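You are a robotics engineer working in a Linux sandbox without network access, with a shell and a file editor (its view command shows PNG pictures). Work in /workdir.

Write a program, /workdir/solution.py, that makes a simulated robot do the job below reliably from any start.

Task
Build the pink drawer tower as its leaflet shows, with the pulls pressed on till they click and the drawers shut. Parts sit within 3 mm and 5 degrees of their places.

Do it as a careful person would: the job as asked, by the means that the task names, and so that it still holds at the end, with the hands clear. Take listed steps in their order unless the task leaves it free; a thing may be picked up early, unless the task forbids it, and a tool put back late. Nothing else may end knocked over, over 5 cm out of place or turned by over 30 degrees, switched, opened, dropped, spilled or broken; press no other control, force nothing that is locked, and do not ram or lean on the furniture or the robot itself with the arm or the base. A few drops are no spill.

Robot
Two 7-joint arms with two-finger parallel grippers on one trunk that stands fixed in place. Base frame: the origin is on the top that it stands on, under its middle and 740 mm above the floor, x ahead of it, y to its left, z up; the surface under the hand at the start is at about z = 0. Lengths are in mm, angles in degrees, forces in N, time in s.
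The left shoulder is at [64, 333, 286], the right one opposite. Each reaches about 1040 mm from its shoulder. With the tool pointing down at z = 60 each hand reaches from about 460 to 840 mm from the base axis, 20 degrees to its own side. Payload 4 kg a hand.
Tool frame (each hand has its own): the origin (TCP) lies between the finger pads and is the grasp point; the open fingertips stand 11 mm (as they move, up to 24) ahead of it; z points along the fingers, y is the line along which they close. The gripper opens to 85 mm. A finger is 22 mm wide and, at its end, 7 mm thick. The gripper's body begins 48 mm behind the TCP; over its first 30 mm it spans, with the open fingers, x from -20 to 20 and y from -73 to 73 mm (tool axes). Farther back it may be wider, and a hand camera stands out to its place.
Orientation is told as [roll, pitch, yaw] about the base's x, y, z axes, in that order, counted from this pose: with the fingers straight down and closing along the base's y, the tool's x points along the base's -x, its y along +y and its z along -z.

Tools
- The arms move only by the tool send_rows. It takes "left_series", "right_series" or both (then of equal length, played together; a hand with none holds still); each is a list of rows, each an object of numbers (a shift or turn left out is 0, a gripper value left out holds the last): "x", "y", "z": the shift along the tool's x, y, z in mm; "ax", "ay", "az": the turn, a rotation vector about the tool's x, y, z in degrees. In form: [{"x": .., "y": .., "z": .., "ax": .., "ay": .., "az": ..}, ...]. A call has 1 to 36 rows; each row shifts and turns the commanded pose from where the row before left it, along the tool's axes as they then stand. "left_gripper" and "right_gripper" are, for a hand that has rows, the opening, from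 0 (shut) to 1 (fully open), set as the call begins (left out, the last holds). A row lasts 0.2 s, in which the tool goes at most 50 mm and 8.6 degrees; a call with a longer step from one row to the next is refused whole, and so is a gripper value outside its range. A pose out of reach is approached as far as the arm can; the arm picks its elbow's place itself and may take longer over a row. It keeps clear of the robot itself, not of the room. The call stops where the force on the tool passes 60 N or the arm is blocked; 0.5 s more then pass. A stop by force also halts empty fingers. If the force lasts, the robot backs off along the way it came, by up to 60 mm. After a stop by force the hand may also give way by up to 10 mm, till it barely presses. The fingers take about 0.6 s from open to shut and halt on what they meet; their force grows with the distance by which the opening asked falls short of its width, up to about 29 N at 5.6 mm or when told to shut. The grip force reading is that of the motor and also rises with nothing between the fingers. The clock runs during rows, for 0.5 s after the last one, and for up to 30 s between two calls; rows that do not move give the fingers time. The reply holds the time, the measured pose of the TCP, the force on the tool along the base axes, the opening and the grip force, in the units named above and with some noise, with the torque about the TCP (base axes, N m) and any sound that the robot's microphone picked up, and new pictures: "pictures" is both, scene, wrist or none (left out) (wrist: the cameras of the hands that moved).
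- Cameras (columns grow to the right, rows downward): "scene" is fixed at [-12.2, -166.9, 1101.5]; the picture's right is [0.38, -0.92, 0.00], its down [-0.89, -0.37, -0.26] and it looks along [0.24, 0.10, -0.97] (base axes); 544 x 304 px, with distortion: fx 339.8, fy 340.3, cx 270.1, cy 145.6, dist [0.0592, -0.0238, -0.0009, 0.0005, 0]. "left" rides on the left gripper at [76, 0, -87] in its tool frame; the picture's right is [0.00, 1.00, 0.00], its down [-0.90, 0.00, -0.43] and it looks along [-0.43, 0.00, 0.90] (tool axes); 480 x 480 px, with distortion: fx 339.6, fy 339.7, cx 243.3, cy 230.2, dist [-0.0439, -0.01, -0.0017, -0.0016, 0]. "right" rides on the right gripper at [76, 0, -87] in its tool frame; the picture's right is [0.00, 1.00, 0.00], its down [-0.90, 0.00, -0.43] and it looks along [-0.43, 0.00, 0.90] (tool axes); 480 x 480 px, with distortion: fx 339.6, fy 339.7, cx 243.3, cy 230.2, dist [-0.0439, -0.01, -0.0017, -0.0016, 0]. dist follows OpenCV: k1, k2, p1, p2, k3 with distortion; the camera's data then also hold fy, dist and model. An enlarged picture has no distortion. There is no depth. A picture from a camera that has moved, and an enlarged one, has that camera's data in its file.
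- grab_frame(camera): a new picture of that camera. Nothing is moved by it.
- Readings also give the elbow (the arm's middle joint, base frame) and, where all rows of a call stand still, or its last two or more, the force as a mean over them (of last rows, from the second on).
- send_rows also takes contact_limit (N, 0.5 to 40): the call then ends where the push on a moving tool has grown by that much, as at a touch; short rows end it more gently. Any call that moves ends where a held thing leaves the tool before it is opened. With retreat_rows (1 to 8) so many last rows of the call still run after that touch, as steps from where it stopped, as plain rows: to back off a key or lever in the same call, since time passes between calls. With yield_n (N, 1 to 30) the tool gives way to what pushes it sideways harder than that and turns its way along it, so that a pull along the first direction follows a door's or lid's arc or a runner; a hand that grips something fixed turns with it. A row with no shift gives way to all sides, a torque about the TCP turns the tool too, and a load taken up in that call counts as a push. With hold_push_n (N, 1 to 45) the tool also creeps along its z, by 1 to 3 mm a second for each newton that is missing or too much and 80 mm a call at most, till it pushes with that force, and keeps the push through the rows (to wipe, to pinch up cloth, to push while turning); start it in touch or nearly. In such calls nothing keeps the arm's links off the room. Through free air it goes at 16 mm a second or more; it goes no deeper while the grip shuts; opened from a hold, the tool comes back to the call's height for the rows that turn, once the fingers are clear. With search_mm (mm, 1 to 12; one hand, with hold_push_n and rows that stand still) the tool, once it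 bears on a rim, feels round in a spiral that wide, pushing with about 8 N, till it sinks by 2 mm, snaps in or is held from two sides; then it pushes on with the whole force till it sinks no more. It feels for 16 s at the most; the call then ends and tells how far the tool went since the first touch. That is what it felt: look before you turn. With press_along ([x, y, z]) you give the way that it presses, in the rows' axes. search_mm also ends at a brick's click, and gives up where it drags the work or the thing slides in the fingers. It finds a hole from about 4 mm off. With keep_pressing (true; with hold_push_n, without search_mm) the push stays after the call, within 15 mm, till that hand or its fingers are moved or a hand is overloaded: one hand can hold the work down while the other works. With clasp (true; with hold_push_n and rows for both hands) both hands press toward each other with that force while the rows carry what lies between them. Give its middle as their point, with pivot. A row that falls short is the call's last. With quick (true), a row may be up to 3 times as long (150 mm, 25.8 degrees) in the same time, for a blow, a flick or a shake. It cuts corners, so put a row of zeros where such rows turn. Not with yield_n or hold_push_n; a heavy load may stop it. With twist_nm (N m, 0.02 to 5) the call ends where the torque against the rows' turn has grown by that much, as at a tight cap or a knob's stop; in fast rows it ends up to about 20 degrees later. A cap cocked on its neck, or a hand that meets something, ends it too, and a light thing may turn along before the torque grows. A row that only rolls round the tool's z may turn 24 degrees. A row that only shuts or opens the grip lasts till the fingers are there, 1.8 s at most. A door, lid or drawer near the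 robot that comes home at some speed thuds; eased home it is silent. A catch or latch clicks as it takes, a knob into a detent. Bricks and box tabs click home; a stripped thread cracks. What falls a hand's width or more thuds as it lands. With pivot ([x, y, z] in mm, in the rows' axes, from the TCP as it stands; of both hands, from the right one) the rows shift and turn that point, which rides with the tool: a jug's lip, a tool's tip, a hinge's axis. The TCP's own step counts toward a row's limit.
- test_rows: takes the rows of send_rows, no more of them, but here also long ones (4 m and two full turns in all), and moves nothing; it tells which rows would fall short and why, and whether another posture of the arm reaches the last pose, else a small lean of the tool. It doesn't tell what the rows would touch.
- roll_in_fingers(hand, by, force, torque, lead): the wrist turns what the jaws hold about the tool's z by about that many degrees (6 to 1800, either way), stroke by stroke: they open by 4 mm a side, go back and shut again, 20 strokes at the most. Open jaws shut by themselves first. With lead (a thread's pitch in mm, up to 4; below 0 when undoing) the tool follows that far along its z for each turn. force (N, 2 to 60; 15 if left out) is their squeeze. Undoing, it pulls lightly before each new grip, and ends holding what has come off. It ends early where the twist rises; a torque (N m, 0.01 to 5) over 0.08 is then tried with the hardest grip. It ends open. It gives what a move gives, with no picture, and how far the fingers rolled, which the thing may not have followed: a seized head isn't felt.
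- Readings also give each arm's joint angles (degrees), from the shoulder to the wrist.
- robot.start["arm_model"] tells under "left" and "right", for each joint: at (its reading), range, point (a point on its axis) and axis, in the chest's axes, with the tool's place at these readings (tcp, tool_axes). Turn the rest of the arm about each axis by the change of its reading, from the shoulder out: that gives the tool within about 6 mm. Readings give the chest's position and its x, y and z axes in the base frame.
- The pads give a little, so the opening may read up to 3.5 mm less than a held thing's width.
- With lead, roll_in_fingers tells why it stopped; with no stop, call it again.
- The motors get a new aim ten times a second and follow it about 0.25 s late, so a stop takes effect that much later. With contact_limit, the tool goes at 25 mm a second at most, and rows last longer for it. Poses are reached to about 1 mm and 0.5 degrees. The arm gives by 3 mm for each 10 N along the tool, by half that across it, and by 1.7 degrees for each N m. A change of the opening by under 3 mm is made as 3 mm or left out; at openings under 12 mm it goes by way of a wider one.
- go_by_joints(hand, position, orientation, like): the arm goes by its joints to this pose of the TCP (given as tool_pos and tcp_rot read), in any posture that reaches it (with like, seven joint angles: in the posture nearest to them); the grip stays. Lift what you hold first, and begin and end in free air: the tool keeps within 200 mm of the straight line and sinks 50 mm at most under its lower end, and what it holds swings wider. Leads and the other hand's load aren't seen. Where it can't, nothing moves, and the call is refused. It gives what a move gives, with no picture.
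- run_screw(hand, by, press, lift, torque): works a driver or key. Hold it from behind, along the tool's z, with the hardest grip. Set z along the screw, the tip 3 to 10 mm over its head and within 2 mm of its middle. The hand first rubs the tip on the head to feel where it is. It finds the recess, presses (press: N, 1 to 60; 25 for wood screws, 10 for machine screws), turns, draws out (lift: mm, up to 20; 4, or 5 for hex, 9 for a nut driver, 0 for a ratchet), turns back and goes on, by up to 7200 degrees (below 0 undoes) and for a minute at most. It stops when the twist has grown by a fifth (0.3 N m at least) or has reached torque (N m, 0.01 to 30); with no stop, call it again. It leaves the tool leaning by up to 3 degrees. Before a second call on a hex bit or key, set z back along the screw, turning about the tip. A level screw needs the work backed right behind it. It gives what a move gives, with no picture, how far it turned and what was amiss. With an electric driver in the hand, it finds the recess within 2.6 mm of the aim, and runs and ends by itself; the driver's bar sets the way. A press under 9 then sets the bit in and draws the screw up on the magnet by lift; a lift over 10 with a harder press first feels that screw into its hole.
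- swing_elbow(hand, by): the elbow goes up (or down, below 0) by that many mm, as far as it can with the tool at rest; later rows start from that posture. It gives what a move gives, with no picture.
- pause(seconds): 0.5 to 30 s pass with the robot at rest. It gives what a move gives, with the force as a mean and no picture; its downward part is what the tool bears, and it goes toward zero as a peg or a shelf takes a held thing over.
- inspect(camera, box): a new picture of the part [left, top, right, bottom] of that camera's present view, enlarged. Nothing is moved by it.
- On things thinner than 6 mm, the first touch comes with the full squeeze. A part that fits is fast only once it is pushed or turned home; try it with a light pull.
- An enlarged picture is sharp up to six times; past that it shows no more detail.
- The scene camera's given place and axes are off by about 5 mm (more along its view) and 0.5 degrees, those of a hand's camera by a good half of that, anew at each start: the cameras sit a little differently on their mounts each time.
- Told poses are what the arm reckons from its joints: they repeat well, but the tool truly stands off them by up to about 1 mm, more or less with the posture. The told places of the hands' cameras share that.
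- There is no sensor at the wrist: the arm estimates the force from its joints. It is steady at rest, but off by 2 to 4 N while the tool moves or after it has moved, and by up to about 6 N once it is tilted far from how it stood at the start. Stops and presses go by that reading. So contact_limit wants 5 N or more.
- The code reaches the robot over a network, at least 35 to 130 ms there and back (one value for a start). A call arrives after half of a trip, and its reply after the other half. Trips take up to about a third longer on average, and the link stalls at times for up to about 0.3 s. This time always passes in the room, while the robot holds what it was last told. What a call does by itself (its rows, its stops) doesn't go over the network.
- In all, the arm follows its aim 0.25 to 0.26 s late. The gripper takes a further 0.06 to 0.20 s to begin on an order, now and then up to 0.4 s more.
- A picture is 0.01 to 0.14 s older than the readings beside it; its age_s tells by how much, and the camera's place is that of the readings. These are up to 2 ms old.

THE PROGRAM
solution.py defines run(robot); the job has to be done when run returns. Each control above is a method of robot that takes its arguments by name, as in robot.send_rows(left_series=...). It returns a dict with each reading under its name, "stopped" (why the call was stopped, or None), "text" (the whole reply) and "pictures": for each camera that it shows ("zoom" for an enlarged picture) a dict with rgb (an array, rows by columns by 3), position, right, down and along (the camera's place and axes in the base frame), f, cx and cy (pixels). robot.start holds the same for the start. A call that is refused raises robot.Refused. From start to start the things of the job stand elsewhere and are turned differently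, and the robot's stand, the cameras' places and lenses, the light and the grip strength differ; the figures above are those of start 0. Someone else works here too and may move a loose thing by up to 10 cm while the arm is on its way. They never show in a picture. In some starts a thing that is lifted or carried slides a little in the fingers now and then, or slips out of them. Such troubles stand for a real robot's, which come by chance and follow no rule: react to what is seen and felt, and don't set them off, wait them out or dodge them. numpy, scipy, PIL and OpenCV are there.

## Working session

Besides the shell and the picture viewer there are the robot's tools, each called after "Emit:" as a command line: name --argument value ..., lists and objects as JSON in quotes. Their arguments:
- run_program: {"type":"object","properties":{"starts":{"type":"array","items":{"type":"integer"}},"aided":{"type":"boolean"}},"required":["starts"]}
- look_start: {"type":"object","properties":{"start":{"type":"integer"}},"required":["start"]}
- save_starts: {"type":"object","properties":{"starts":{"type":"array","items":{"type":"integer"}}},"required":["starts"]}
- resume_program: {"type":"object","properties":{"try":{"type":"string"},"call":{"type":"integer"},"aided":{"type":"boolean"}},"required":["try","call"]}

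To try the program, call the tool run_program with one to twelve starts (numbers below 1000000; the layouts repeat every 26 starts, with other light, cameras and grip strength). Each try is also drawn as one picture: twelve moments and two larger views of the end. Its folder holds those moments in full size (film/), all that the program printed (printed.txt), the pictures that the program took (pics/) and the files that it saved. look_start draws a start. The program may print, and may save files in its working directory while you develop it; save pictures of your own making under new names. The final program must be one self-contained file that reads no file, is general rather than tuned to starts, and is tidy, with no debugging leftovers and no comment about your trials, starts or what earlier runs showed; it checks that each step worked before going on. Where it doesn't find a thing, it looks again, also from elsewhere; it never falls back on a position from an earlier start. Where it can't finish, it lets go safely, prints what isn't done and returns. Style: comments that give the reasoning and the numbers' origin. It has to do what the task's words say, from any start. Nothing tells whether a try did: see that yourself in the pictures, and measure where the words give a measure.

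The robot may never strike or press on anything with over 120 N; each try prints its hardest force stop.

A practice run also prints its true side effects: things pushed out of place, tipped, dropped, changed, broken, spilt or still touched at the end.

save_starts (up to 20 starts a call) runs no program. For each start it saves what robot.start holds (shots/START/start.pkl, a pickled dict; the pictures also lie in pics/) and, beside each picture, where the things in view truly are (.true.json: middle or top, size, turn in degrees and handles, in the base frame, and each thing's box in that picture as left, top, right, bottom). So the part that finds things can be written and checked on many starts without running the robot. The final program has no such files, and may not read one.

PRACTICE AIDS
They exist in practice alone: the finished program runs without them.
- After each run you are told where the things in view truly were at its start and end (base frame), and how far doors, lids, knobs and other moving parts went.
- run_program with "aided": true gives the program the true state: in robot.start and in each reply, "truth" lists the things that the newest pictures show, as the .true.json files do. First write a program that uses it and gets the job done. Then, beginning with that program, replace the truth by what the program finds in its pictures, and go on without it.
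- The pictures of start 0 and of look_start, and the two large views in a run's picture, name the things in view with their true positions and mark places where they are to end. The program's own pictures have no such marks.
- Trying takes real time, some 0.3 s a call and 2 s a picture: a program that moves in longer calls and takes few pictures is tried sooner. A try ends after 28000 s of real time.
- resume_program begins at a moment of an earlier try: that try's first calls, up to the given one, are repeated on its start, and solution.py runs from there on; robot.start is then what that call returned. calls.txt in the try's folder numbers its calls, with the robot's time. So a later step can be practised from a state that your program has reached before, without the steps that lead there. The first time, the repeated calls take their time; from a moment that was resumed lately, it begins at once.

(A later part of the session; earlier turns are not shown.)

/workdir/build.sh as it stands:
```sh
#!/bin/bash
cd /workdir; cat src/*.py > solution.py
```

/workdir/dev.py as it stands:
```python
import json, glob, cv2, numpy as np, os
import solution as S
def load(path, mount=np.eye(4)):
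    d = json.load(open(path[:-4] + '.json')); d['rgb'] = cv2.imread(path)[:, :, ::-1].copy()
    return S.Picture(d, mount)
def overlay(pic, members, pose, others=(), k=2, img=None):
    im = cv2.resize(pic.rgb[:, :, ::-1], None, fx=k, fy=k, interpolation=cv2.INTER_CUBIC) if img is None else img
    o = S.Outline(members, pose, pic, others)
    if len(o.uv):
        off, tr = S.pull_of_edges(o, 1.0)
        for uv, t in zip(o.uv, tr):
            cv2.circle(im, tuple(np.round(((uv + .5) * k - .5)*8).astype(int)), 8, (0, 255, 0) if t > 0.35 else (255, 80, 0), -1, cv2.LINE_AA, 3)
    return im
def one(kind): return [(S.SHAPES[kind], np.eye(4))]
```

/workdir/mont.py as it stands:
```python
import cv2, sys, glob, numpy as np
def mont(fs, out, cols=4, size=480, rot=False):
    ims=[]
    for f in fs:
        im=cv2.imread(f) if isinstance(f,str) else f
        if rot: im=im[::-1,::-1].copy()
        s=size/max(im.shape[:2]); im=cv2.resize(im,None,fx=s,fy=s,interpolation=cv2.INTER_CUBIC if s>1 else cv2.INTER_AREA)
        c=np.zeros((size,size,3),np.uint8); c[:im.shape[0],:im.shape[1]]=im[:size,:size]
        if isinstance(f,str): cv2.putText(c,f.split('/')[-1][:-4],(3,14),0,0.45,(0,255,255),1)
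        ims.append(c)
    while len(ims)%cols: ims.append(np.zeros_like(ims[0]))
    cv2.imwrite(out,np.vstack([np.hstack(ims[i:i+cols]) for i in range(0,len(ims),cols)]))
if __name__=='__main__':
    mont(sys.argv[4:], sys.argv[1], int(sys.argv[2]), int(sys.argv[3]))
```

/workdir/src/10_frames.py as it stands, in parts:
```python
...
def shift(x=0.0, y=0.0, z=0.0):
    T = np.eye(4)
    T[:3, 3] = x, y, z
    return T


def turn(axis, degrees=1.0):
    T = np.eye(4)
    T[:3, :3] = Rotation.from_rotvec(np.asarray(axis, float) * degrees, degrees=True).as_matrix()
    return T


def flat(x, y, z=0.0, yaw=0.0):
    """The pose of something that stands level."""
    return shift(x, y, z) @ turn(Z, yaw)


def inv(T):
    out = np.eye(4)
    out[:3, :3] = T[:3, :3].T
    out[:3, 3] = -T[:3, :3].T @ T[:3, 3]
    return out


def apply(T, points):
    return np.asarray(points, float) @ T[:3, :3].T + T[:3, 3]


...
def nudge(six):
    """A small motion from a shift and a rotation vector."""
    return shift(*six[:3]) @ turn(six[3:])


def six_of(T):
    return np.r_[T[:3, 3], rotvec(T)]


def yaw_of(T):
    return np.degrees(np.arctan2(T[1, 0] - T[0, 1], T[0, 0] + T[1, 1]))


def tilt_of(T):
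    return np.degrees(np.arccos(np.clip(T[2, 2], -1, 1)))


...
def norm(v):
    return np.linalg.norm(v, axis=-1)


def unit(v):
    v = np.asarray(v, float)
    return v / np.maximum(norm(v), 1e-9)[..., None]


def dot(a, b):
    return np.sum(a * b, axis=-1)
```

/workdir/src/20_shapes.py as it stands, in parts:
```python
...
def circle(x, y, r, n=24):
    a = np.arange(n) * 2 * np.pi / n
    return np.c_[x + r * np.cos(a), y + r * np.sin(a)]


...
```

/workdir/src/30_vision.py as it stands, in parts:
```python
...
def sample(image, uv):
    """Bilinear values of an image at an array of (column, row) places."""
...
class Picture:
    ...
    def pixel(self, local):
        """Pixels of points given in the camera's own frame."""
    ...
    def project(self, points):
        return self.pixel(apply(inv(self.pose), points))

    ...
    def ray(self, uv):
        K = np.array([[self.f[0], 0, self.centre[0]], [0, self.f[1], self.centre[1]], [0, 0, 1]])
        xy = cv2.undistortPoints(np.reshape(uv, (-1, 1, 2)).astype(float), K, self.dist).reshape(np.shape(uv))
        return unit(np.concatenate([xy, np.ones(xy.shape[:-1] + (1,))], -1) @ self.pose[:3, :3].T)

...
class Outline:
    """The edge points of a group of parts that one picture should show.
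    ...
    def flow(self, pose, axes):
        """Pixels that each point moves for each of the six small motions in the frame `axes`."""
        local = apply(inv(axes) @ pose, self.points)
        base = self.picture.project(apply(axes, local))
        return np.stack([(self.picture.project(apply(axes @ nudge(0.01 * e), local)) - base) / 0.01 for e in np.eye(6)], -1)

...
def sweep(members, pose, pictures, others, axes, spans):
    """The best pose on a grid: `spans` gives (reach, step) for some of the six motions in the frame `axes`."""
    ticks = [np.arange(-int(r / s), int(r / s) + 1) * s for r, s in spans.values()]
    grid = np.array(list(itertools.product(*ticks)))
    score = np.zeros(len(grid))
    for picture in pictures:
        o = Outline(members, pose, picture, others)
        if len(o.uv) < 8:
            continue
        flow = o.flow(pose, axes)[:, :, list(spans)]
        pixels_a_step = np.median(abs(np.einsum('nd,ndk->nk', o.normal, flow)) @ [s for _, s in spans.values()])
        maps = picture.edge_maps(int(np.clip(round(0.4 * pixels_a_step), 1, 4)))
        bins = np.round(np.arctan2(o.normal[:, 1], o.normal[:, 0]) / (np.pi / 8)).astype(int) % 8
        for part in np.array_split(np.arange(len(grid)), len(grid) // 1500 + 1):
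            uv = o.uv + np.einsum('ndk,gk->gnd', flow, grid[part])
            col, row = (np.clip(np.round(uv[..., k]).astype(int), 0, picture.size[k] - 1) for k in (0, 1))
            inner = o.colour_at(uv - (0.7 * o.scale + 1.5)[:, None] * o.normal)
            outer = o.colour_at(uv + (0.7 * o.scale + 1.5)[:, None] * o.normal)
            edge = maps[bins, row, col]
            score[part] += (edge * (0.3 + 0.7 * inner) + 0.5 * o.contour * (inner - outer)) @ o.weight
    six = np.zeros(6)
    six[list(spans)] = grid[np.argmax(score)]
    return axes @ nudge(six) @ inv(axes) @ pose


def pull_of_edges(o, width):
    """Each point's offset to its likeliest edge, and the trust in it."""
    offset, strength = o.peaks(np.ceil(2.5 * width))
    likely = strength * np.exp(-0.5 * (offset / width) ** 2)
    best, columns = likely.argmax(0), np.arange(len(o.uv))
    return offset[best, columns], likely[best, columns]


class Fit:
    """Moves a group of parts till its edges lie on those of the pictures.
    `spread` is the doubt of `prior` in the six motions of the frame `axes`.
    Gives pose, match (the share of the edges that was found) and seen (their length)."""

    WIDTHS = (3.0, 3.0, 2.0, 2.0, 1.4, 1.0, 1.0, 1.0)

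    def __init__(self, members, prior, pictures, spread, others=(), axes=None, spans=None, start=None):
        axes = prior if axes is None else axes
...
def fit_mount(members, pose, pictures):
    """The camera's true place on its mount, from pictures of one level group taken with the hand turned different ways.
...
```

View /workdir/tmp/a.png

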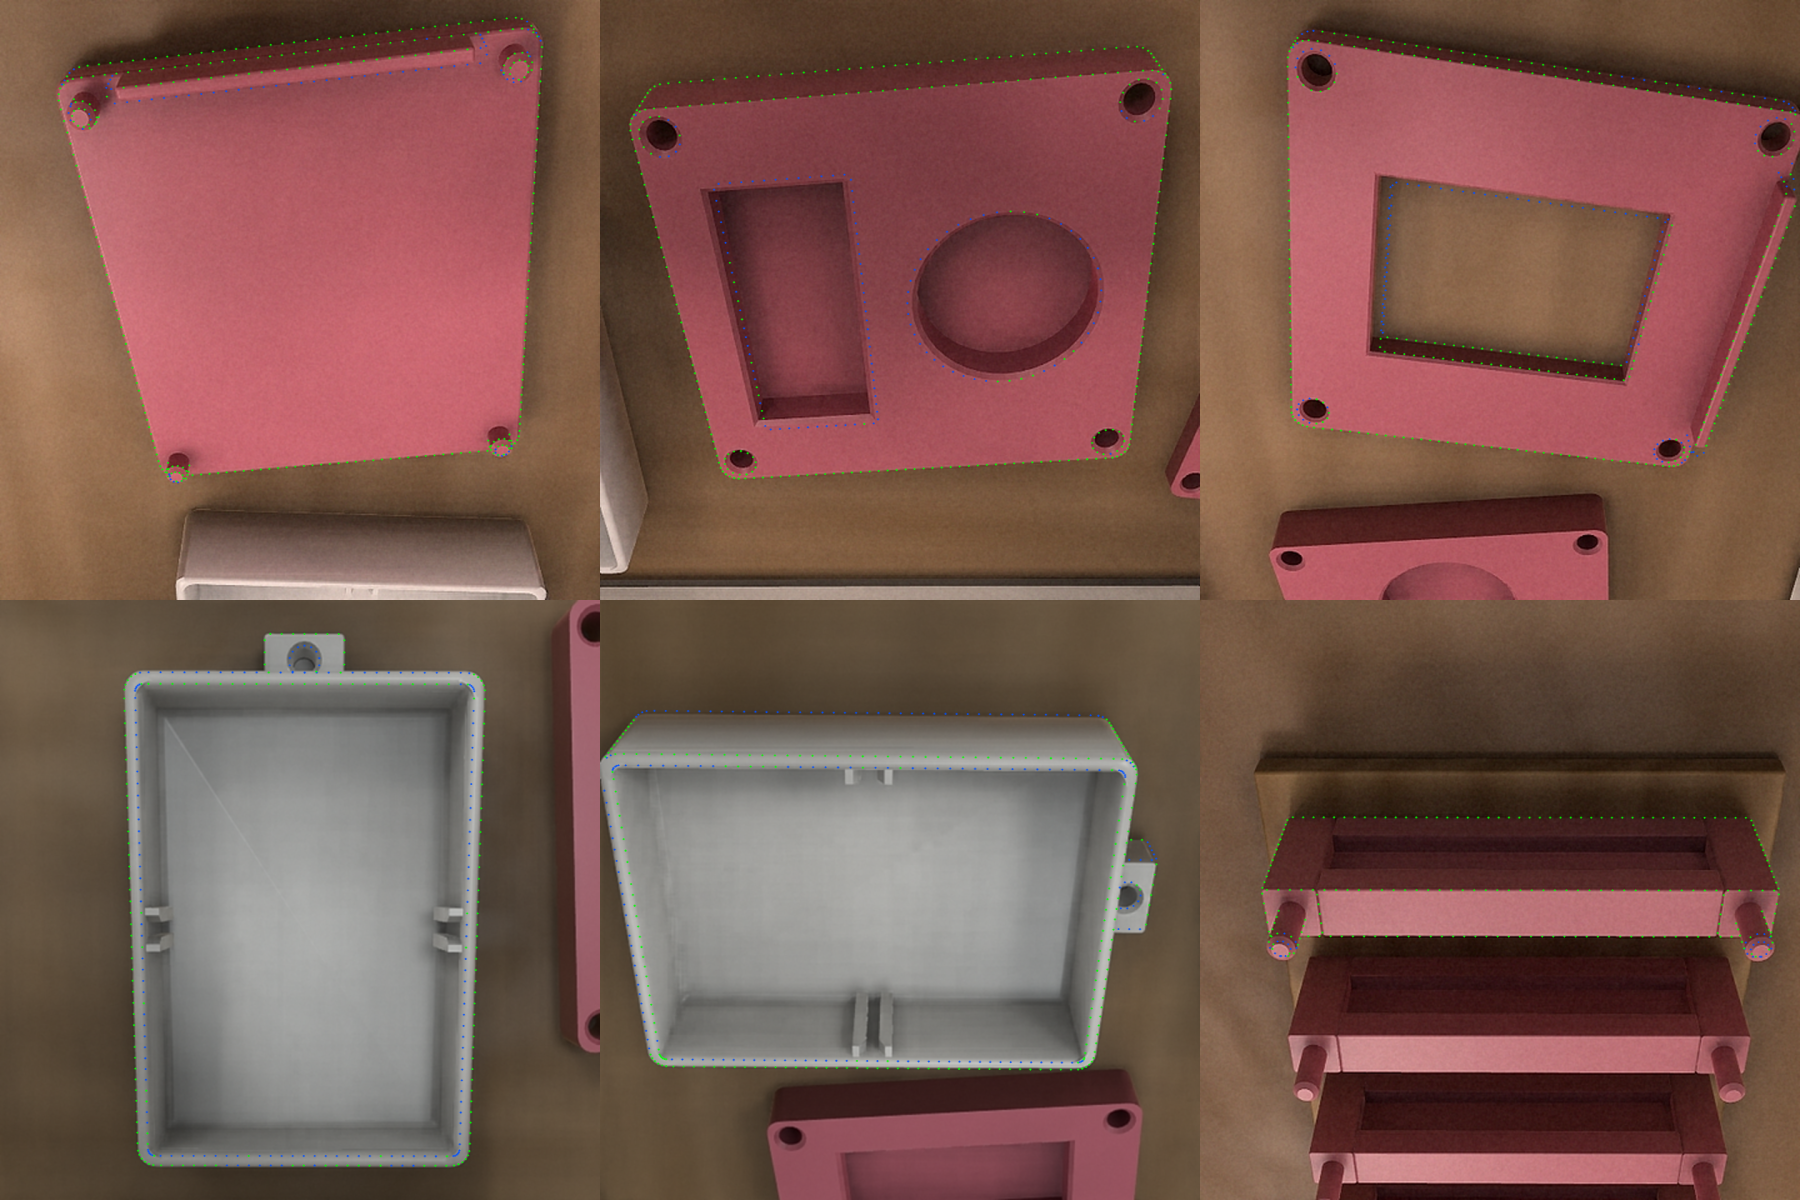

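```bash
cd /workdir; cat > t2.py << 'EOF'
from dev import *
from mont import mont
np.set_printoptions(suppress=True, precision=2, linewidth=150)
Z = sorted(glob.glob('runs/005_start21/pics/*zoom.png'))
P = [load(z) for z in Z]
D = S.D
D.update(win_x=24, win_y=35, tray_x=33, tray_y0=-42, tray_y1=-12, well_r=22.5, stop_w=37)
def mk(kind): return [(getattr(S, 'make_'+kind)(), np.eye(4))]
mL, T = S.fit_mount(mk('base'), S.flat(296,-73,0,6), [P[14],P[15]]); print('L', S.six_of(mL), S.six_of(T))
P[18].mount = mL
mL2, T = S.fit_mount(mk('shelf'), S.flat(455,58,0,-98), [P[18],P[19]]); print('L', S.six_of(mL2), S.six_of(T))
mR, T = S.fit_mount(mk('drawer'), S.flat(460,-195,0,-90), P[10:14]); print('R', S.six_of(mR), S.six_of(T))
for p in P[:14]: p.mount = mR
for p in P[14:]: p.mount = mL
def score(kind, views):
    m = mk(kind); s = 0; n = 0
    for p, T in views:
        o = S.Outline(m, T, p); off, tr = S.pull_of_edges(o, 1.0); s += tr @ o.weight - 0.2*o.weight.sum()
    return s
def tune(kind, groups, keys, spread=[1,1,1,.3,.3,1]):
    for it in range(3):
        views = []
        for g in groups:
            f = S.Fit(mk(kind), g[0], [P[i] for i in g[1]], [9,9,3,5,5,9]); g[0] = f.pose
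            views += [(P[i], S.Fit(mk(kind), f.pose, [P[i]], spread).pose) for i in g[1]]
        for k in keys:
            v0 = D[k]; vs = v0 + np.arange(-5, 6) * (0.4, 0.2, 0.1)[it] * (0.4 if 'bevel' in k else 1)
            sc = []
            for v in vs: D[k] = v; sc.append(score(kind, views) if v > 0 or not ('bevel' in k or k.endswith('_r')) else -1e9)
            D[k] = round(float(vs[np.argmax(sc)]), 2)
    print(kind, {k: D[k] for k in keys}, [S.six_of(g[0]) for g in groups], round(f.match, 2))
    return views
ims = []
v = tune('base', [[S.flat(296,-73,0,6), (14,15)]], ['base_t','plate_r','peg_r','base_peg','stop_w','stop_y','bevel'])
v = tune('shelf', [[S.flat(455,58,0,-98), (18,19)]], ['shelf_t','win_x','win_y','hole_r','plate_r','bevel'])
v = tune('top', [[S.flat(435,-77,0,4), (16,17)]], ['tray_x','tray_y0','tray_y1','well_y','well_r','hole_r']); ims.append(overlay(v[1][0], mk('top'), v[1][1]))
v = tune('drawer', [[S.flat(460,-195,0,-90), (10,11,12,13)]], ['dr_x','dr_y','dr_r','dr_t','lug_x','lug_y','lug_z0','lug_z1','lug_hole','lug_r','dr_bevel']); ims += [overlay(a, mk('drawer'), b) for a,b in v[1:3]]
v = tune('wall', [[S.flat(303,262,8,-114), (21,)], [S.flat(222,79,8,-114), (22,)]], ['wall_h','wall_bevel','peg_r'])
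import pickle; pickle.dump((mL, mR), open('tmp/m005.pkl','wb'))
# pulls: coarse search
def rest():
    a = np.degrees(np.arctan2(D['stem'], -D['pull_front']-D['stem_r']))
    T = S.turn(S.X, a); return S.shift(0,0,-S.apply(T,[0,D['pull_front'],0])[2]) @ T
G = []
for idx, c in [((0,1,2,3), (547,-367)), ((4,5,6,7), (352,-418))]:
    best = None
    for yaw in range(0,360,20):
        T = S.flat(*c, 0, yaw) @ S.shift(0,6,0) @ rest()
        ax = S.flat(*c, 0, yaw)
        f = S.Fit(mk('pull'), T, [P[i] for i in idx], [9,9,2,8,3,9], axes=ax, spans={0:(8,1),1:(8,1),5:(10,4)})
        if best is None or f.match > best.match: best = f
    print(best.match, S.six_of(best.pose), S.tilt_of(best.pose)); G.append([best.pose, idx])
for _ in range(2): v = tune('pull', G, ['pull_x','pull_back','pull_front','pull_h','pull_r','stem_r','stem','pull_bevel'])
print([S.tilt_of(g[0]) for g in G])
ims += [overlay(v[i][0], mk('pull'), v[i][1]) for i in (5,6,7)]
mont(ims, 'tmp/a.png', 3, 520)
EOF
time python3 t2.py
```

```text
L [-3.83 -1.66  2.78 -0.9  -0.08  0.02] [296.63 -74.42   0.04   0.13  -0.03   5.58]
L [-2.38  3.12  4.26  0.17 -0.14  0.  ] [456.68  57.79   0.03  -0.01  -0.02 -98.47]
R [-0.77  0.85 -0.27 -0.19  0.13 -0.08] [ 460.95 -194.79    0.02   -0.01   -0.05  -90.18]
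base {'base_t': 7.5, 'plate_r': 4.7, 'peg_r': 2.5, 'base_peg': 7.1, 'stop_w': 35.7, 'stop_y': 53.7, 'bevel': 0.68} [array([296.1 , -73.94,  -1.9 ,  -2.01,  -0.43,   6.  ])] 0.47
shelf {'shelf_t': 7.1, 'win_x': 23.9, 'win_y': 35.9, 'hole_r': 2.3, 'plate_r': 3.8, 'bevel': 0.96} [array([455.56,  57.46,  -1.69,  -1.6 ,  -1.93, -98.21])] 0.42
top {'tray_x': 32.5, 'tray_y0': -44.5, 'tray_y1': -12.3, 'well_y': 22.3, 'well_r': 22.2, 'hole_r': 3.0} [array([435.07, -78.54,   0.11,   0.03,  -1.24,   4.18])] 0.6
drawer {'dr_x': 38.2, 'dr_y': 53.7, 'dr_r': 4.6, 'dr_t': 2.9, 'lug_x': 8.9, 'lug_y': -65.0, 'lug_z0': 0.3, 'lug_z1': 12.3, 'lug_hole': -61.0, 'lug_r': 2.5, 'dr_bevel': 0.64} [array([ 461.05, -194.98,    0.23,   -0.11,   -0.41,  -90.25])] 0.51
wall {'wall_h': 35.2, 'wall_bevel': 0.46, 'peg_r': 2.4} [array([ 303.39,  262.68,    6.41,   -1.14,   -1.04, -113.74]), array([ 222.19,   78.48,    7.23,    0.32,   -0.59, -113.87])] 0.74
0.22560814427484926 [ 550.46 -363.74    8.37   27.42  -19.56  -66.55] 31.76199794817282
0.13952918138967538 [ 344.56 -411.66    8.5    30.25   13.99   45.28] 32.43884531039838Traceback (most recent call last):
  File "/workdir/t2.py", line 53, in <module>
    for _ in range(2): v = tune('pull', G, ['pull_x','pull_back','pull_front','pull_h','pull_r','stem_r','stem','pull_bevel'])
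                           ~~~~^^^^^^^^^^^^^^^^^^^^^^^^^^^^^^^^^^^^^^^^^^^^^^^^^^^^^^^^^^^^^^^^^^^^^^^^^^^^^^^^^^^^^^^^^^^^^^^
  File "/workdir/t2.py", line 25, in tune
    views += [(P[i], S.Fit(mk(kind), f.pose, [P[i]], spread).pose) for i in g[1]]
                     ~~~~~^^^^^^^^^^^^^^^^^^^^^^^^^^^^^^^^^^
  File "/workdir/solution.py", line 520, in __init__
    H, g = stiffness.copy(), -stiffness @ six_of(inv(axes) @ here)
                                          ~~~~~~^^^^^^^^^^^^^^^^^^
  File "/workdir/solution.py", line 55, in six_of
    return np.r_[T[:3, 3], rotvec(T)]
                           ~~~~~~^^^
  File "/workdir/solution.py", line 46, in rotvec
    return Rotation.from_matrix(T[:3, :3]).as_rotvec(degrees=True)
           ~~~~~~~~~~~~~~~~~~~~^^^^^^^^^^^
  File "scipy/spatial/transform/_rotation.pyx", line 1143, in scipy.spatial.transform._rotation.Rotation.from_matrix
ValueError: Non-positive determinant (left-handed or null coordinate frame) in rotation matrix 0: [[ 0.08  0.31 -0.36]
 [ 0.31  1.17 -1.32]
 [-0.36 -1.32  1.56]].

real	0m53.305s
user	0m52.862s
sys	0m1.068s
```

View /workdir/tmp/a.png

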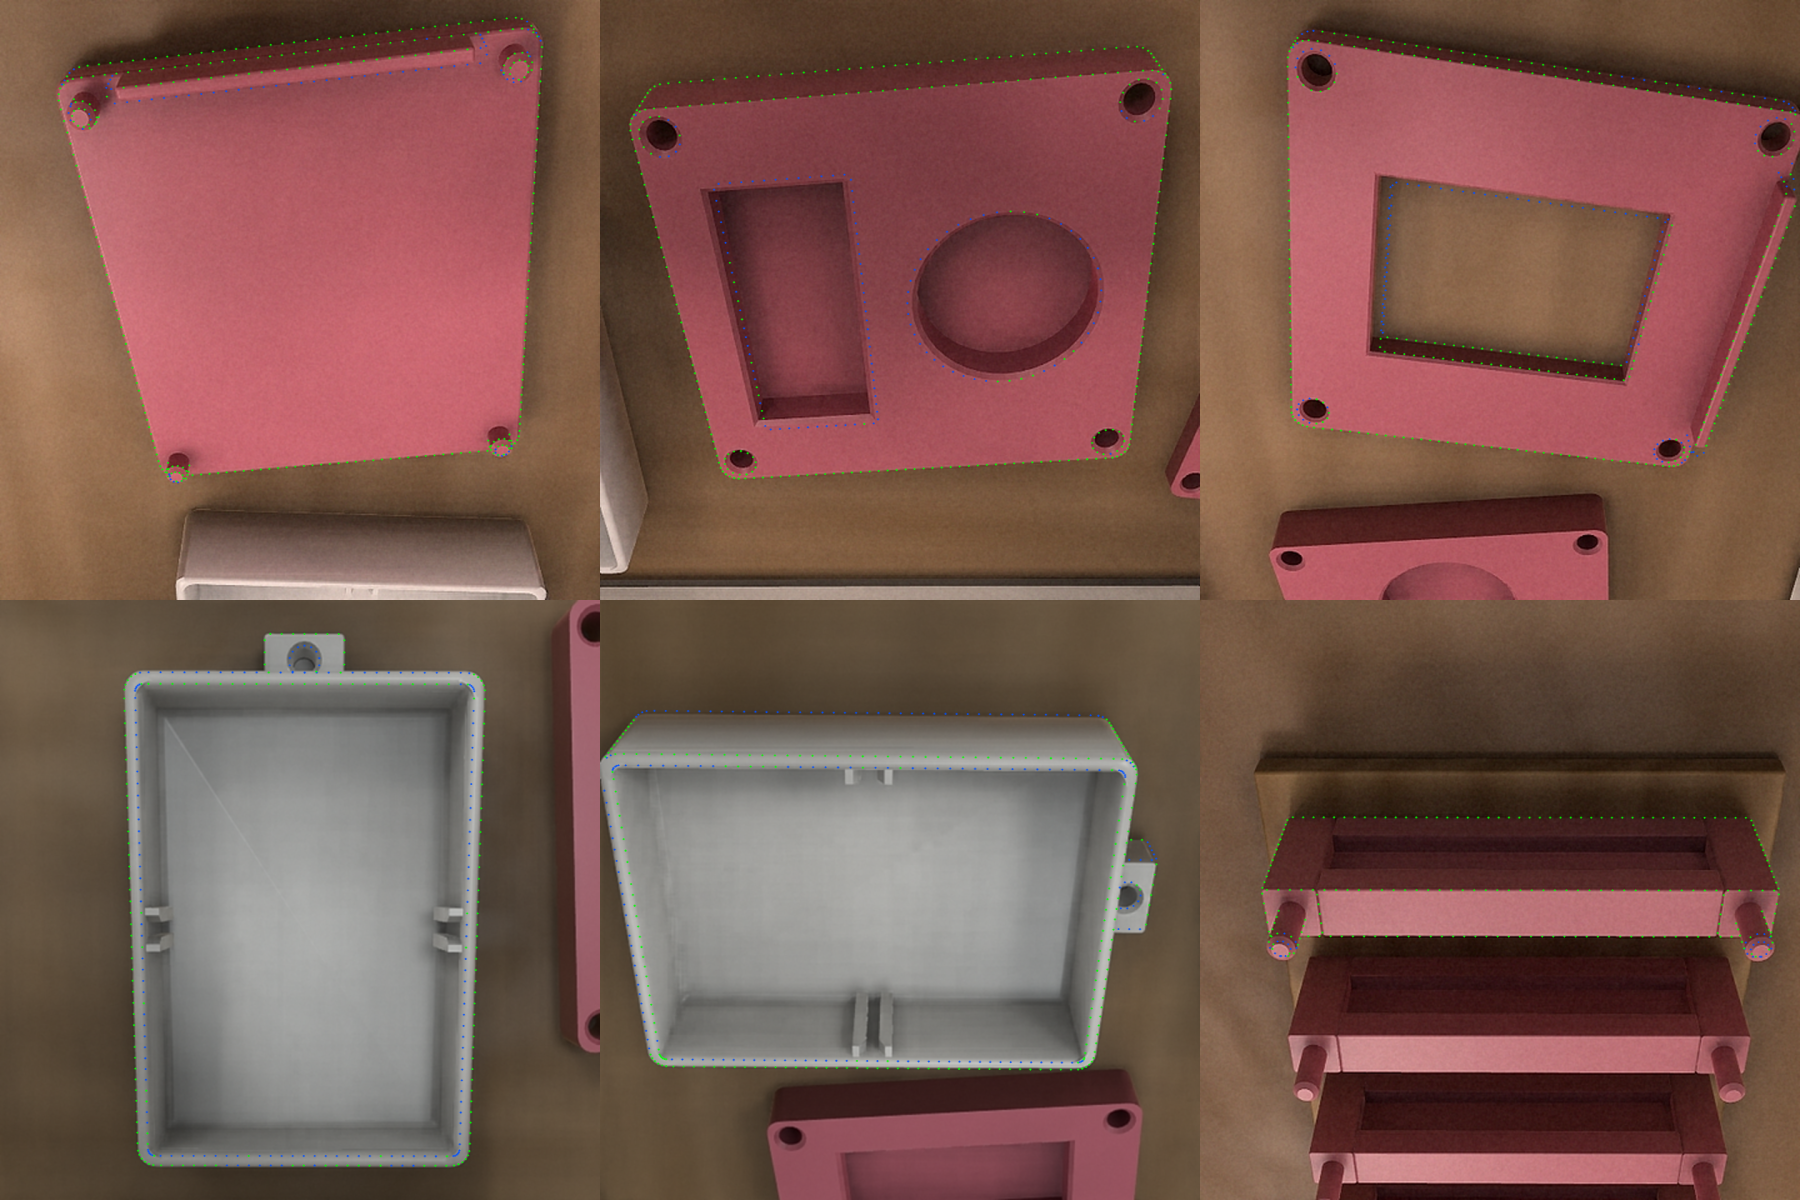

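```bash
cd /workdir; python3 - << 'EOF'
s = open('src/30_vision.py').read()
i = s.index('class Fit:')
s = s[:i] + '''def edge_weights(o, trust):
    """Errors of neighbouring points go together: 20 mm of edge count as one reading good to 0.15 mm or half a pixel."""
    return trust * o.weight / 20 / (0.5 ** 2 + (0.15 * o.scale) ** 2)


class Fit:
    """Moves a group of parts till its edges lie on those of the pictures.
    `spread` is the doubt of `prior` in the six motions of the frame `axes`.
    Gives pose, match (the share of the edges that was found) and seen (their length)."""

    WIDTHS = (3.0, 3.0, 2.0, 2.0, 1.4, 1.0, 1.0, 1.0)

    def __init__(self, members, prior, pictures, spread, others=(), axes=None, spans=None):
        axes = prior if axes is None else axes
        to_axes, pose = inv(prior) @ axes, prior
        if spans:
            pose = sweep(members, pose, pictures, others, axes, spans)
        stiffness = np.diag(1 / np.square(spread))
        for width in self.WIDTHS:
            here = pose @ to_axes
            H, g = stiffness.copy(), -stiffness @ six_of(inv(axes) @ here)
            found, self.seen, self.pairs = 0.0, 0.0, []
            for picture in pictures:
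                o = Outline(members, pose, picture, others)
                if len(o.uv) == 0:
                    continue
                offset, trust = pull_of_edges(o, width)
                J, w = np.einsum('nd,ndk->nk', o.normal, o.flow(pose, here)), edge_weights(o, trust)
                H, g = H + J.T @ (J * w[:, None]), g + J.T @ (w * offset)
                found, self.seen = found + trust @ o.weight, self.seen + o.weight.sum()
                self.pairs.append((o, o.uv + offset[:, None] * o.normal, w))
            pose = tidy(here @ nudge(np.linalg.solve(H, g)) @ inv(to_axes))
        self.pose, self.match = pose, found / max(self.seen, 1e-9)
        self.doubt = np.sqrt(np.diag(np.linalg.inv(H)))


def fit_mount(groups):
    """The camera's true place on its mount. Each group is a list of fits of one level thing, each to one picture,
    with the hand turned different ways. The mount is off by about 3 mm and 0.3 degrees."""
    mount, poses = np.eye(4), [group[0].pose for group in groups]
    heights = [round(p[2, 3] / 8) * 8 for p in poses]
    stiffness = np.diag(1 / np.square([3, 3, 3, 0.3, 0.3, 0.3] + [50, 50, 0.3, 0.1, 0.1, 20] * len(groups)))
    for _ in range(4):
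        off_level = [six_of(inv(flat(*p[:2, 3], z, yaw_of(p))) @ p) for p, z in zip(poses, heights)]
        H, g = stiffness.copy(), -stiffness @ np.concatenate([six_of(mount)] + off_level)
        for k, (group, pose) in enumerate(zip(groups, poses)):
            for o, targets, w in (pair for fit in group for pair in fit.pairs):
                o.picture.mount = mount
                J = np.zeros((len(w), len(g)))
                J[:, :6] = -np.einsum('nd,ndk->nk', o.normal, o.flow(pose, o.picture.pose))
                J[:, 6 * k + 6:6 * k + 12] = np.einsum('nd,ndk->nk', o.normal, o.flow(pose, pose))
                miss = dot(targets - o.picture.project(apply(pose, o.points)), o.normal)
                H, g = H + J.T @ (J * w[:, None]), g + J.T @ (w * miss)
        step = np.linalg.solve(H, g).reshape(-1, 6)
        mount, poses = mount @ nudge(step[0]), [p @ nudge(s) for p, s in zip(poses, step[1:])]
    return mount, poses

'''
s = s.replace("return axes @ nudge(six) @ inv(axes) @ pose", "return tidy(axes @ nudge(six) @ inv(axes) @ pose)")
open('src/30_vision.py','w').write(s)
s = open('src/10_frames.py').read()
s = s.replace('''def yaw_of(T):''', '''def tidy(T):
    """The same pose without the rounding errors of a long product."""
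    return nudge(six_of(T))


def yaw_of(T):''')
open('src/10_frames.py','w').write(s)
EOF
./build.sh; cat > t2.py << 'EOF'
from dev import *
from mont import mont
import pickle
np.set_printoptions(suppress=True, precision=2, linewidth=150)
Z = sorted(glob.glob('runs/005_start21/pics/*zoom.png'))
P = [load(z) for z in Z]
D = S.D
D.update(win_x=24, win_y=36, tray_x=32.5, tray_y0=-42, tray_y1=-12, well_r=22.2, stop_w=36, peg_r=2.5, hole_r=3.0, dr_r=4.5, dr_t=2.8)
def mk(kind): return [(getattr(S, 'make_'+kind)(), np.eye(4))]
def fits(kind, T, idx): return [S.Fit(mk(kind), T, [P[i]], [9,9,3,.5,.5,9], spans={0:(8,1),1:(8,1),2:(4,2)}) for i in idx]
mL, Ts = S.fit_mount([fits('base', S.flat(296,-73,0,6), (14,15)), fits('top', S.flat(435,-77,0,4), (16,17)), fits('shelf', S.flat(455,58,0,-98), (18,19)), fits('wall', S.flat(303,262,8,-114), (21,))])
print('L', S.six_of(mL), [S.six_of(T) for T in Ts])
mR, Tr = S.fit_mount([fits('drawer', S.flat(460,-195,0,-90), (10,11)), fits('divider', S.flat(411,-324,4,-90), ())] [:1]); print('R', S.six_of(mR), [S.six_of(T) for T in Tr])
for p in P[:14]: p.mount = mR
for p in P[14:]: p.mount = mL
def rect(p, T, o, ex, ey, w, h, k):
    """view of the plane o + a ex + b ey (part frame), a in +-w, b in +-h, k px/mm, ticks each mm/5mm"""
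    a, b = np.meshgrid(np.arange(-w*k, w*k)/k, -np.arange(-h*k, h*k)/k)
    X = np.array(o) + a[...,None]*np.array(ex) + b[...,None]*np.array(ey)
    im = S.sample(p.rgb[:,:,::-1].copy(), p.project(S.apply(T, X))); im = np.ascontiguousarray(np.clip(im*1.3,0,255).astype(np.uint8))
    for i in range(-w, w+1):
        for j in range(-h, h+1):
            if i%5==0 and j%5==0: cv2.circle(im, ((i+w)*k, (h-j)*k), 2 if (i or j) else 4, (0,255,255), -1)
            elif i%5==0 or j%5==0: cv2.circle(im, ((i+w)*k, (h-j)*k), 1, (0,160,160), -1)
    return im
def refit(kind, T, i): return S.Fit(mk(kind), T, [P[i]], [1,1,1,.3,.3,1]).pose
Td = refit('drawer', Tr[0], 10)
ims = [rect(P[12], Tr[0], (0,-60,12), S.X, S.Y, 15, 15, 16), rect(P[12], Tr[0], (0,-65.5,10), S.X, S.Z, 15, 15, 16), rect(P[13], Tr[0], (31.5,0,15), S.Y, S.Z, 15, 15, 16),
       rect(P[10], Td, (30,0,25), S.X, S.Y, 15, 15, 16), rect(P[17], refit('top',Ts[1],17), (25,-30,16), S.X, S.Y, 30, 30, 8), rect(P[15], refit('base',Ts[0],15), (40,56,10), S.X, S.Z, 15, 15, 16)]
mont(ims, 'tmp/a.png', 3, 480)
pickle.dump((mL, mR), open('tmp/m005.pkl','wb'))
# pull corners by triangulation (pixels read from the 400 px montage)
def tri(obs):
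    A = np.zeros((3,3)); b = np.zeros(3)
    for i,u,v in obs:
        r = P[i].ray(np.array([u*1.2+.1, v*1.2+.1])); M = np.eye(3)-np.outer(r,r); A += M; b += M @ P[i].pose[:3,3]
    return np.linalg.solve(A,b)
a = tri([(4,67,111),(5,67,172),(6,289,115),(7,265,254)]); b = tri([(4,192,258),(5,194,296),(6,141,229),(7,130,351)])
c = tri([(4,98,89),(5,97,117),(6,311,110),(7,244,194)]); d = tri([(4,220,232),(5,221,243),(7,108,296)])
s = tri([(5,160,145),(7,176,209)])
print(a,b,c,d,s, S.norm(a-b), S.norm(c-d), S.norm(a-c), S.norm(b-d), S.unit(a-c))
EOF
time python3 t2.py
```

```text
L [-2.62  3.13  4.42  0.19 -0.16  0.14] [array([297.32, -73.55,  -0.09,   0.1 ,   0.01,   5.53]), array([435.75, -77.53,  -0.11,  -0.03,   0.01,   4.02]), array([456.57,  57.6 ,  -0.25,  -0.05,  -0.05, -98.6 ]), array([ 304.39,  262.53,    7.16,   -0.05,   -0.03, -114.03])]
R [-0.67  0.01  0.3  -0.37  0.08  0.09] [array([ 461.02, -194.82,    0.  ,   -0.02,   -0.11,  -90.41])]
[ 340.62 -417.25    7.68] [ 346.64 -406.6    31.14] [ 337.38 -413.29   -1.58] [ 340.08 -400.46   31.6 ] [ 340.87 -408.25    0.21] 26.453206973769575 35.681751824498505 10.582729007610396 9.005150134160429 [ 0.31 -0.37  0.88]
real	0m4.468s
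user	0m4.896s
sys	0m0.433s
```

View /workdir/tmp/a.png

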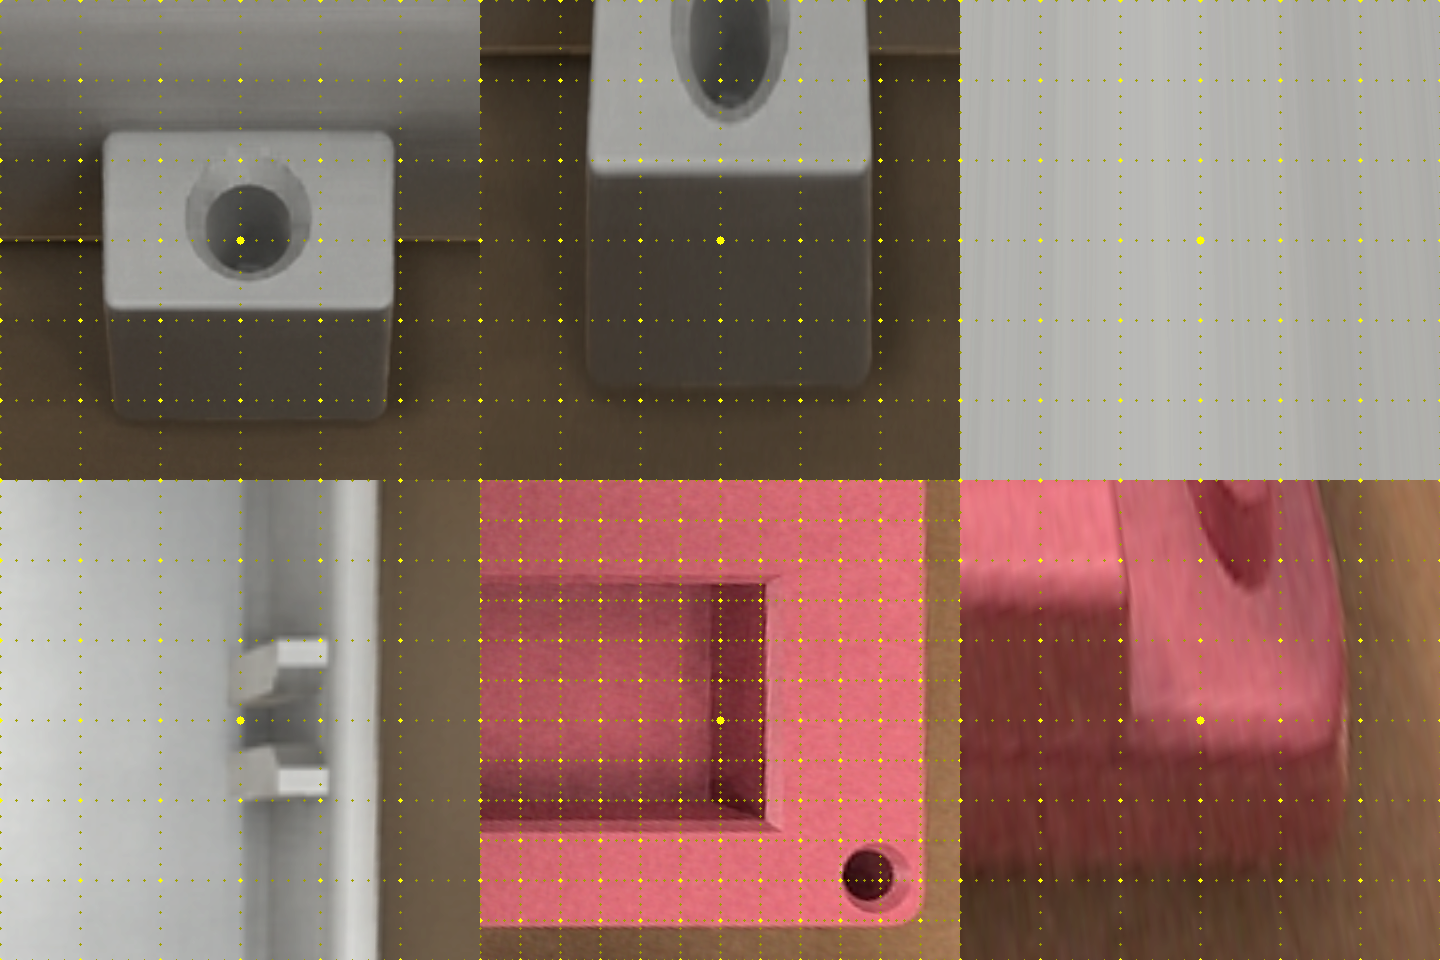

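```bash
cd /workdir; cat > t3.py << 'EOF'
from dev import *
from mont import mont
import pickle
np.set_printoptions(suppress=True, precision=2, linewidth=150)
Z = sorted(glob.glob('runs/005_start21/pics/*zoom.png'))
P = [load(z) for z in Z]
D = S.D
D.update(win_x=24, win_y=36, tray_x=32.5, tray_y0=-44, tray_y1=-12, well_r=22.2, stop_w=35.7, peg_r=2.5, hole_r=3.0, dr_r=4.5, dr_t=2.8, dr_y=54, lug_y=-65, lug_z1=14, lug_r=2.6, pull_x=13)
def mk(kind): return [(getattr(S, 'make_'+kind)(), np.eye(4))]
def fits(kind, T, idx): return [S.Fit(mk(kind), T, [P[i]], [9,9,3,.5,.5,9], spans={0:(8,1),1:(8,1),2:(4,2)}) for i in idx]
mL, mR = pickle.load(open('tmp/m005.pkl','rb'))
mR, Tr = S.fit_mount([fits('drawer', S.flat(460,-195,0,-90), (10,11))]); print(S.six_of(mR), S.six_of(Tr[0]))
for p in P[:14]: p.mount = mR
for p in P[14:]: p.mount = mL
def tri(obs):
    A = np.zeros((3,3)); b = np.zeros(3)
    for i,u,v in obs:
        r = P[i].ray(np.array([u*1.2+.1, v*1.2+.1])); M = np.eye(3)-np.outer(r,r); A += M; b += M @ P[i].pose[:3,3]
    return np.linalg.solve(A,b)
a = tri([(4,67,111),(5,67,172),(6,289,115),(7,130,351)]); b = tri([(4,192,258),(5,194,296),(6,141,229),(7,265,254)])
c = tri([(4,98,89),(5,97,117),(6,311,110),(7,108,296)]); d = tri([(4,220,232),(5,221,243),(7,244,194)])
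s = tri([(5,160,145),(7,176,209)])
print(a,b,c,d,s, S.norm(a-b), S.norm(c-d), S.norm(a-c), S.norm(b-d), S.unit(a-c))
ez = S.unit((a-c)+(b-d)); ex = S.unit(b-a+d-c); ex = S.unit(ex-ez*(ex@ez)); ey = np.cross(ez, ex)
T = np.eye(4); T[:3,:3] = np.c_[ex,ey,ez]; T[:3,3] = (c+d)/2 - 5.5*ey; print(ey, S.apply(S.inv(T), s))
def score(kind, views):
    m = mk(kind); s = 0
    for p, T in views:
        o = S.Outline(m, T, p); off, tr = S.pull_of_edges(o, W); s += tr @ o.weight - 0.3*o.weight.sum()
    return s
def tune(kind, groups, keys, spread=[.5,.5,.5,.2,.2,.5]):
    global W
    for it in range(3):
        views = []; W = (2, 1.4, 1)[it]
        for g in groups:
            f = S.Fit(mk(kind), g[0], [P[i] for i in g[1]], [9,9,3,5,5,9]); g[0] = f.pose
            views += [(P[i], S.Fit(mk(kind), f.pose, [P[i]], spread).pose) for i in g[1]]
        for k in keys:
            v0 = D[k]; vs = v0 + np.arange(-5, 6) * (0.3, 0.15, 0.1)[it] * (0.4 if 'bevel' in k else 1)
            sc = []
            for v in vs: D[k] = v; sc.append(score(kind, views) if v > 0 or not ('bevel' in k or k.endswith('_r')) else -1e9)
            D[k] = round(float(vs[np.argmax(sc)]), 2)
    print(kind, {k: D[k] for k in keys}, [S.six_of(g[0]) for g in groups], round(f.match, 2))
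    return views
T = S.Fit(mk('pull'), T, [P[i] for i in (4,5,6,7)], [9,9,3,5,5,9], spans={0:(2,.3),1:(2,.3),2:(2,.3)}).pose
G = [[T, (4,5,6,7)]]
for _ in range(3): v = tune('pull', G, ['pull_front','pull_x','pull_back','pull_h','pull_r','stem_r','stem','pull_bevel'])
print([S.tilt_of(g[0]) for g in G], G[0][0])
ims = [overlay(a, mk('pull'), b) for a,b in v]
v = tune('base', [[S.flat(297.3,-73.5,0,5.5), (14,15)]], ['base_t','plate_r','peg_r','base_peg','stop_w','stop_y','bevel'])
v = tune('shelf', [[S.flat(456.5,57.6,0,-98.6), (18,19)]], ['shelf_t','win_x','win_y','hole_r','plate_r','bevel','stop_y']); ims.append(overlay(v[1][0], mk('shelf'), v[1][1]))
v = tune('top', [[S.flat(435.7,-77.5,0,4), (16,17)]], ['tray_x','tray_y0','tray_y1','well_y','well_r','hole_r','bevel'])
v = tune('drawer', [[Tr[0], (10,11,12,13)]], ['dr_x','dr_y','dr_r','dr_t','lug_x','lug_y','lug_z0','lug_z1','lug_hole','lug_r','dr_bevel']); ims += [overlay(a, mk('drawer'), b) for a,b in v[1:2]]
v = tune('wall', [[S.flat(304.4,262.5,8,-114), (21,)]], ['wall_h','wall_bevel','peg_r'])
mont(ims, 'tmp/a.png', 3, 480)
EOF
time python3 t3.py
```

```text
[-0.11  1.25 -0.67 -0.09 -0.04 -0.01] [ 461.   -194.75   -0.01   -0.     -0.01  -90.32]
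[ 334.49 -419.92   18.56] [ 353.31 -403.66   18.92] [ 331.18 -416.31   10.17] [ 350.37 -399.72   10.33] [ 340.87 -408.26   -0.07] 24.870091880876462 25.360636287853776 9.721676142627077 9.90621789405769 [ 0.34 -0.37  0.86]
[-0.57  0.65  0.5 ] [-0.22  0.13 -8.81]
pull {'pull_front': -15.55, 'pull_x': 13.0, 'pull_back': 5.5, 'pull_h': 10.6, 'pull_r': 8.15, 'stem_r': 2.5, 'stem': 8.45, 'pull_bevel': 0.74} [array([ 343.59, -411.4 ,    7.52,   29.24,   10.52,   39.82])] 0.4
pull {'pull_front': -15.55, 'pull_x': 13.0, 'pull_back': 5.5, 'pull_h': 10.6, 'pull_r': 8.15, 'stem_r': 2.65, 'stem': 8.4, 'pull_bevel': 0.74} [array([ 343.58, -411.41,    7.51,   29.2 ,   10.63,   39.79])] 0.41
pull {'pull_front': -15.55, 'pull_x': 13.0, 'pull_back': 5.5, 'pull_h': 10.6, 'pull_r': 8.15, 'stem_r': 2.65, 'stem': 8.4, 'pull_bevel': 0.74} [array([ 343.58, -411.42,    7.5 ,   29.17,   10.62,   39.79])] 0.41
[np.float64(30.40430775081605)] [[   0.76   -0.56    0.33  343.58]
 [   0.65    0.65   -0.39 -411.42]
 [   0.      0.51    0.86    7.5 ]
 [   0.      0.      0.      1.  ]]
base {'base_t': 7.75, 'plate_r': 4.0, 'peg_r': 3.0, 'base_peg': 7.65, 'stop_w': 35.85, 'stop_y': 53.25, 'bevel': 0.52} [array([297.3 , -73.53,   0.02,   0.22,  -0.09,   5.53])] 0.64
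shelf {'shelf_t': 7.4, 'win_x': 24.5, 'win_y': 36.6, 'hole_r': 3.05, 'plate_r': 3.85, 'bevel': 0.48, 'stop_y': 52.95} [array([456.61,  57.56,  -0.27,   0.05,  -0.01, -98.59])] 0.63
top {'tray_x': 33.1, 'tray_y0': -44.0, 'tray_y1': -11.85, 'well_y': 22.1, 'well_r': 22.05, 'hole_r': 3.5, 'bevel': 0.34} [array([435.8 , -77.55,  -0.34,   0.03,   0.13,   4.03])] 0.72
drawer {'dr_x': 38.0, 'dr_y': 54.0, 'dr_r': 3.6, 'dr_t': 2.9, 'lug_x': 9.05, 'lug_y': -65.3, 'lug_z0': 0.05, 'lug_z1': 14.05, 'lug_hole': -60.1, 'lug_r': 2.6, 'dr_bevel': 0.88} [array([ 461.14, -194.69,   -0.09,    0.41,   -0.3 ,  -90.39])] 0.55
wall {'wall_h': 35.0, 'wall_bevel': 0.5, 'peg_r': 2.95} [array([ 304.14,  261.92,    6.03,   -0.06,   -0.34, -113.9 ])] 0.77
real	0m50.082s
user	0m50.196s
sys	0m0.260s
```

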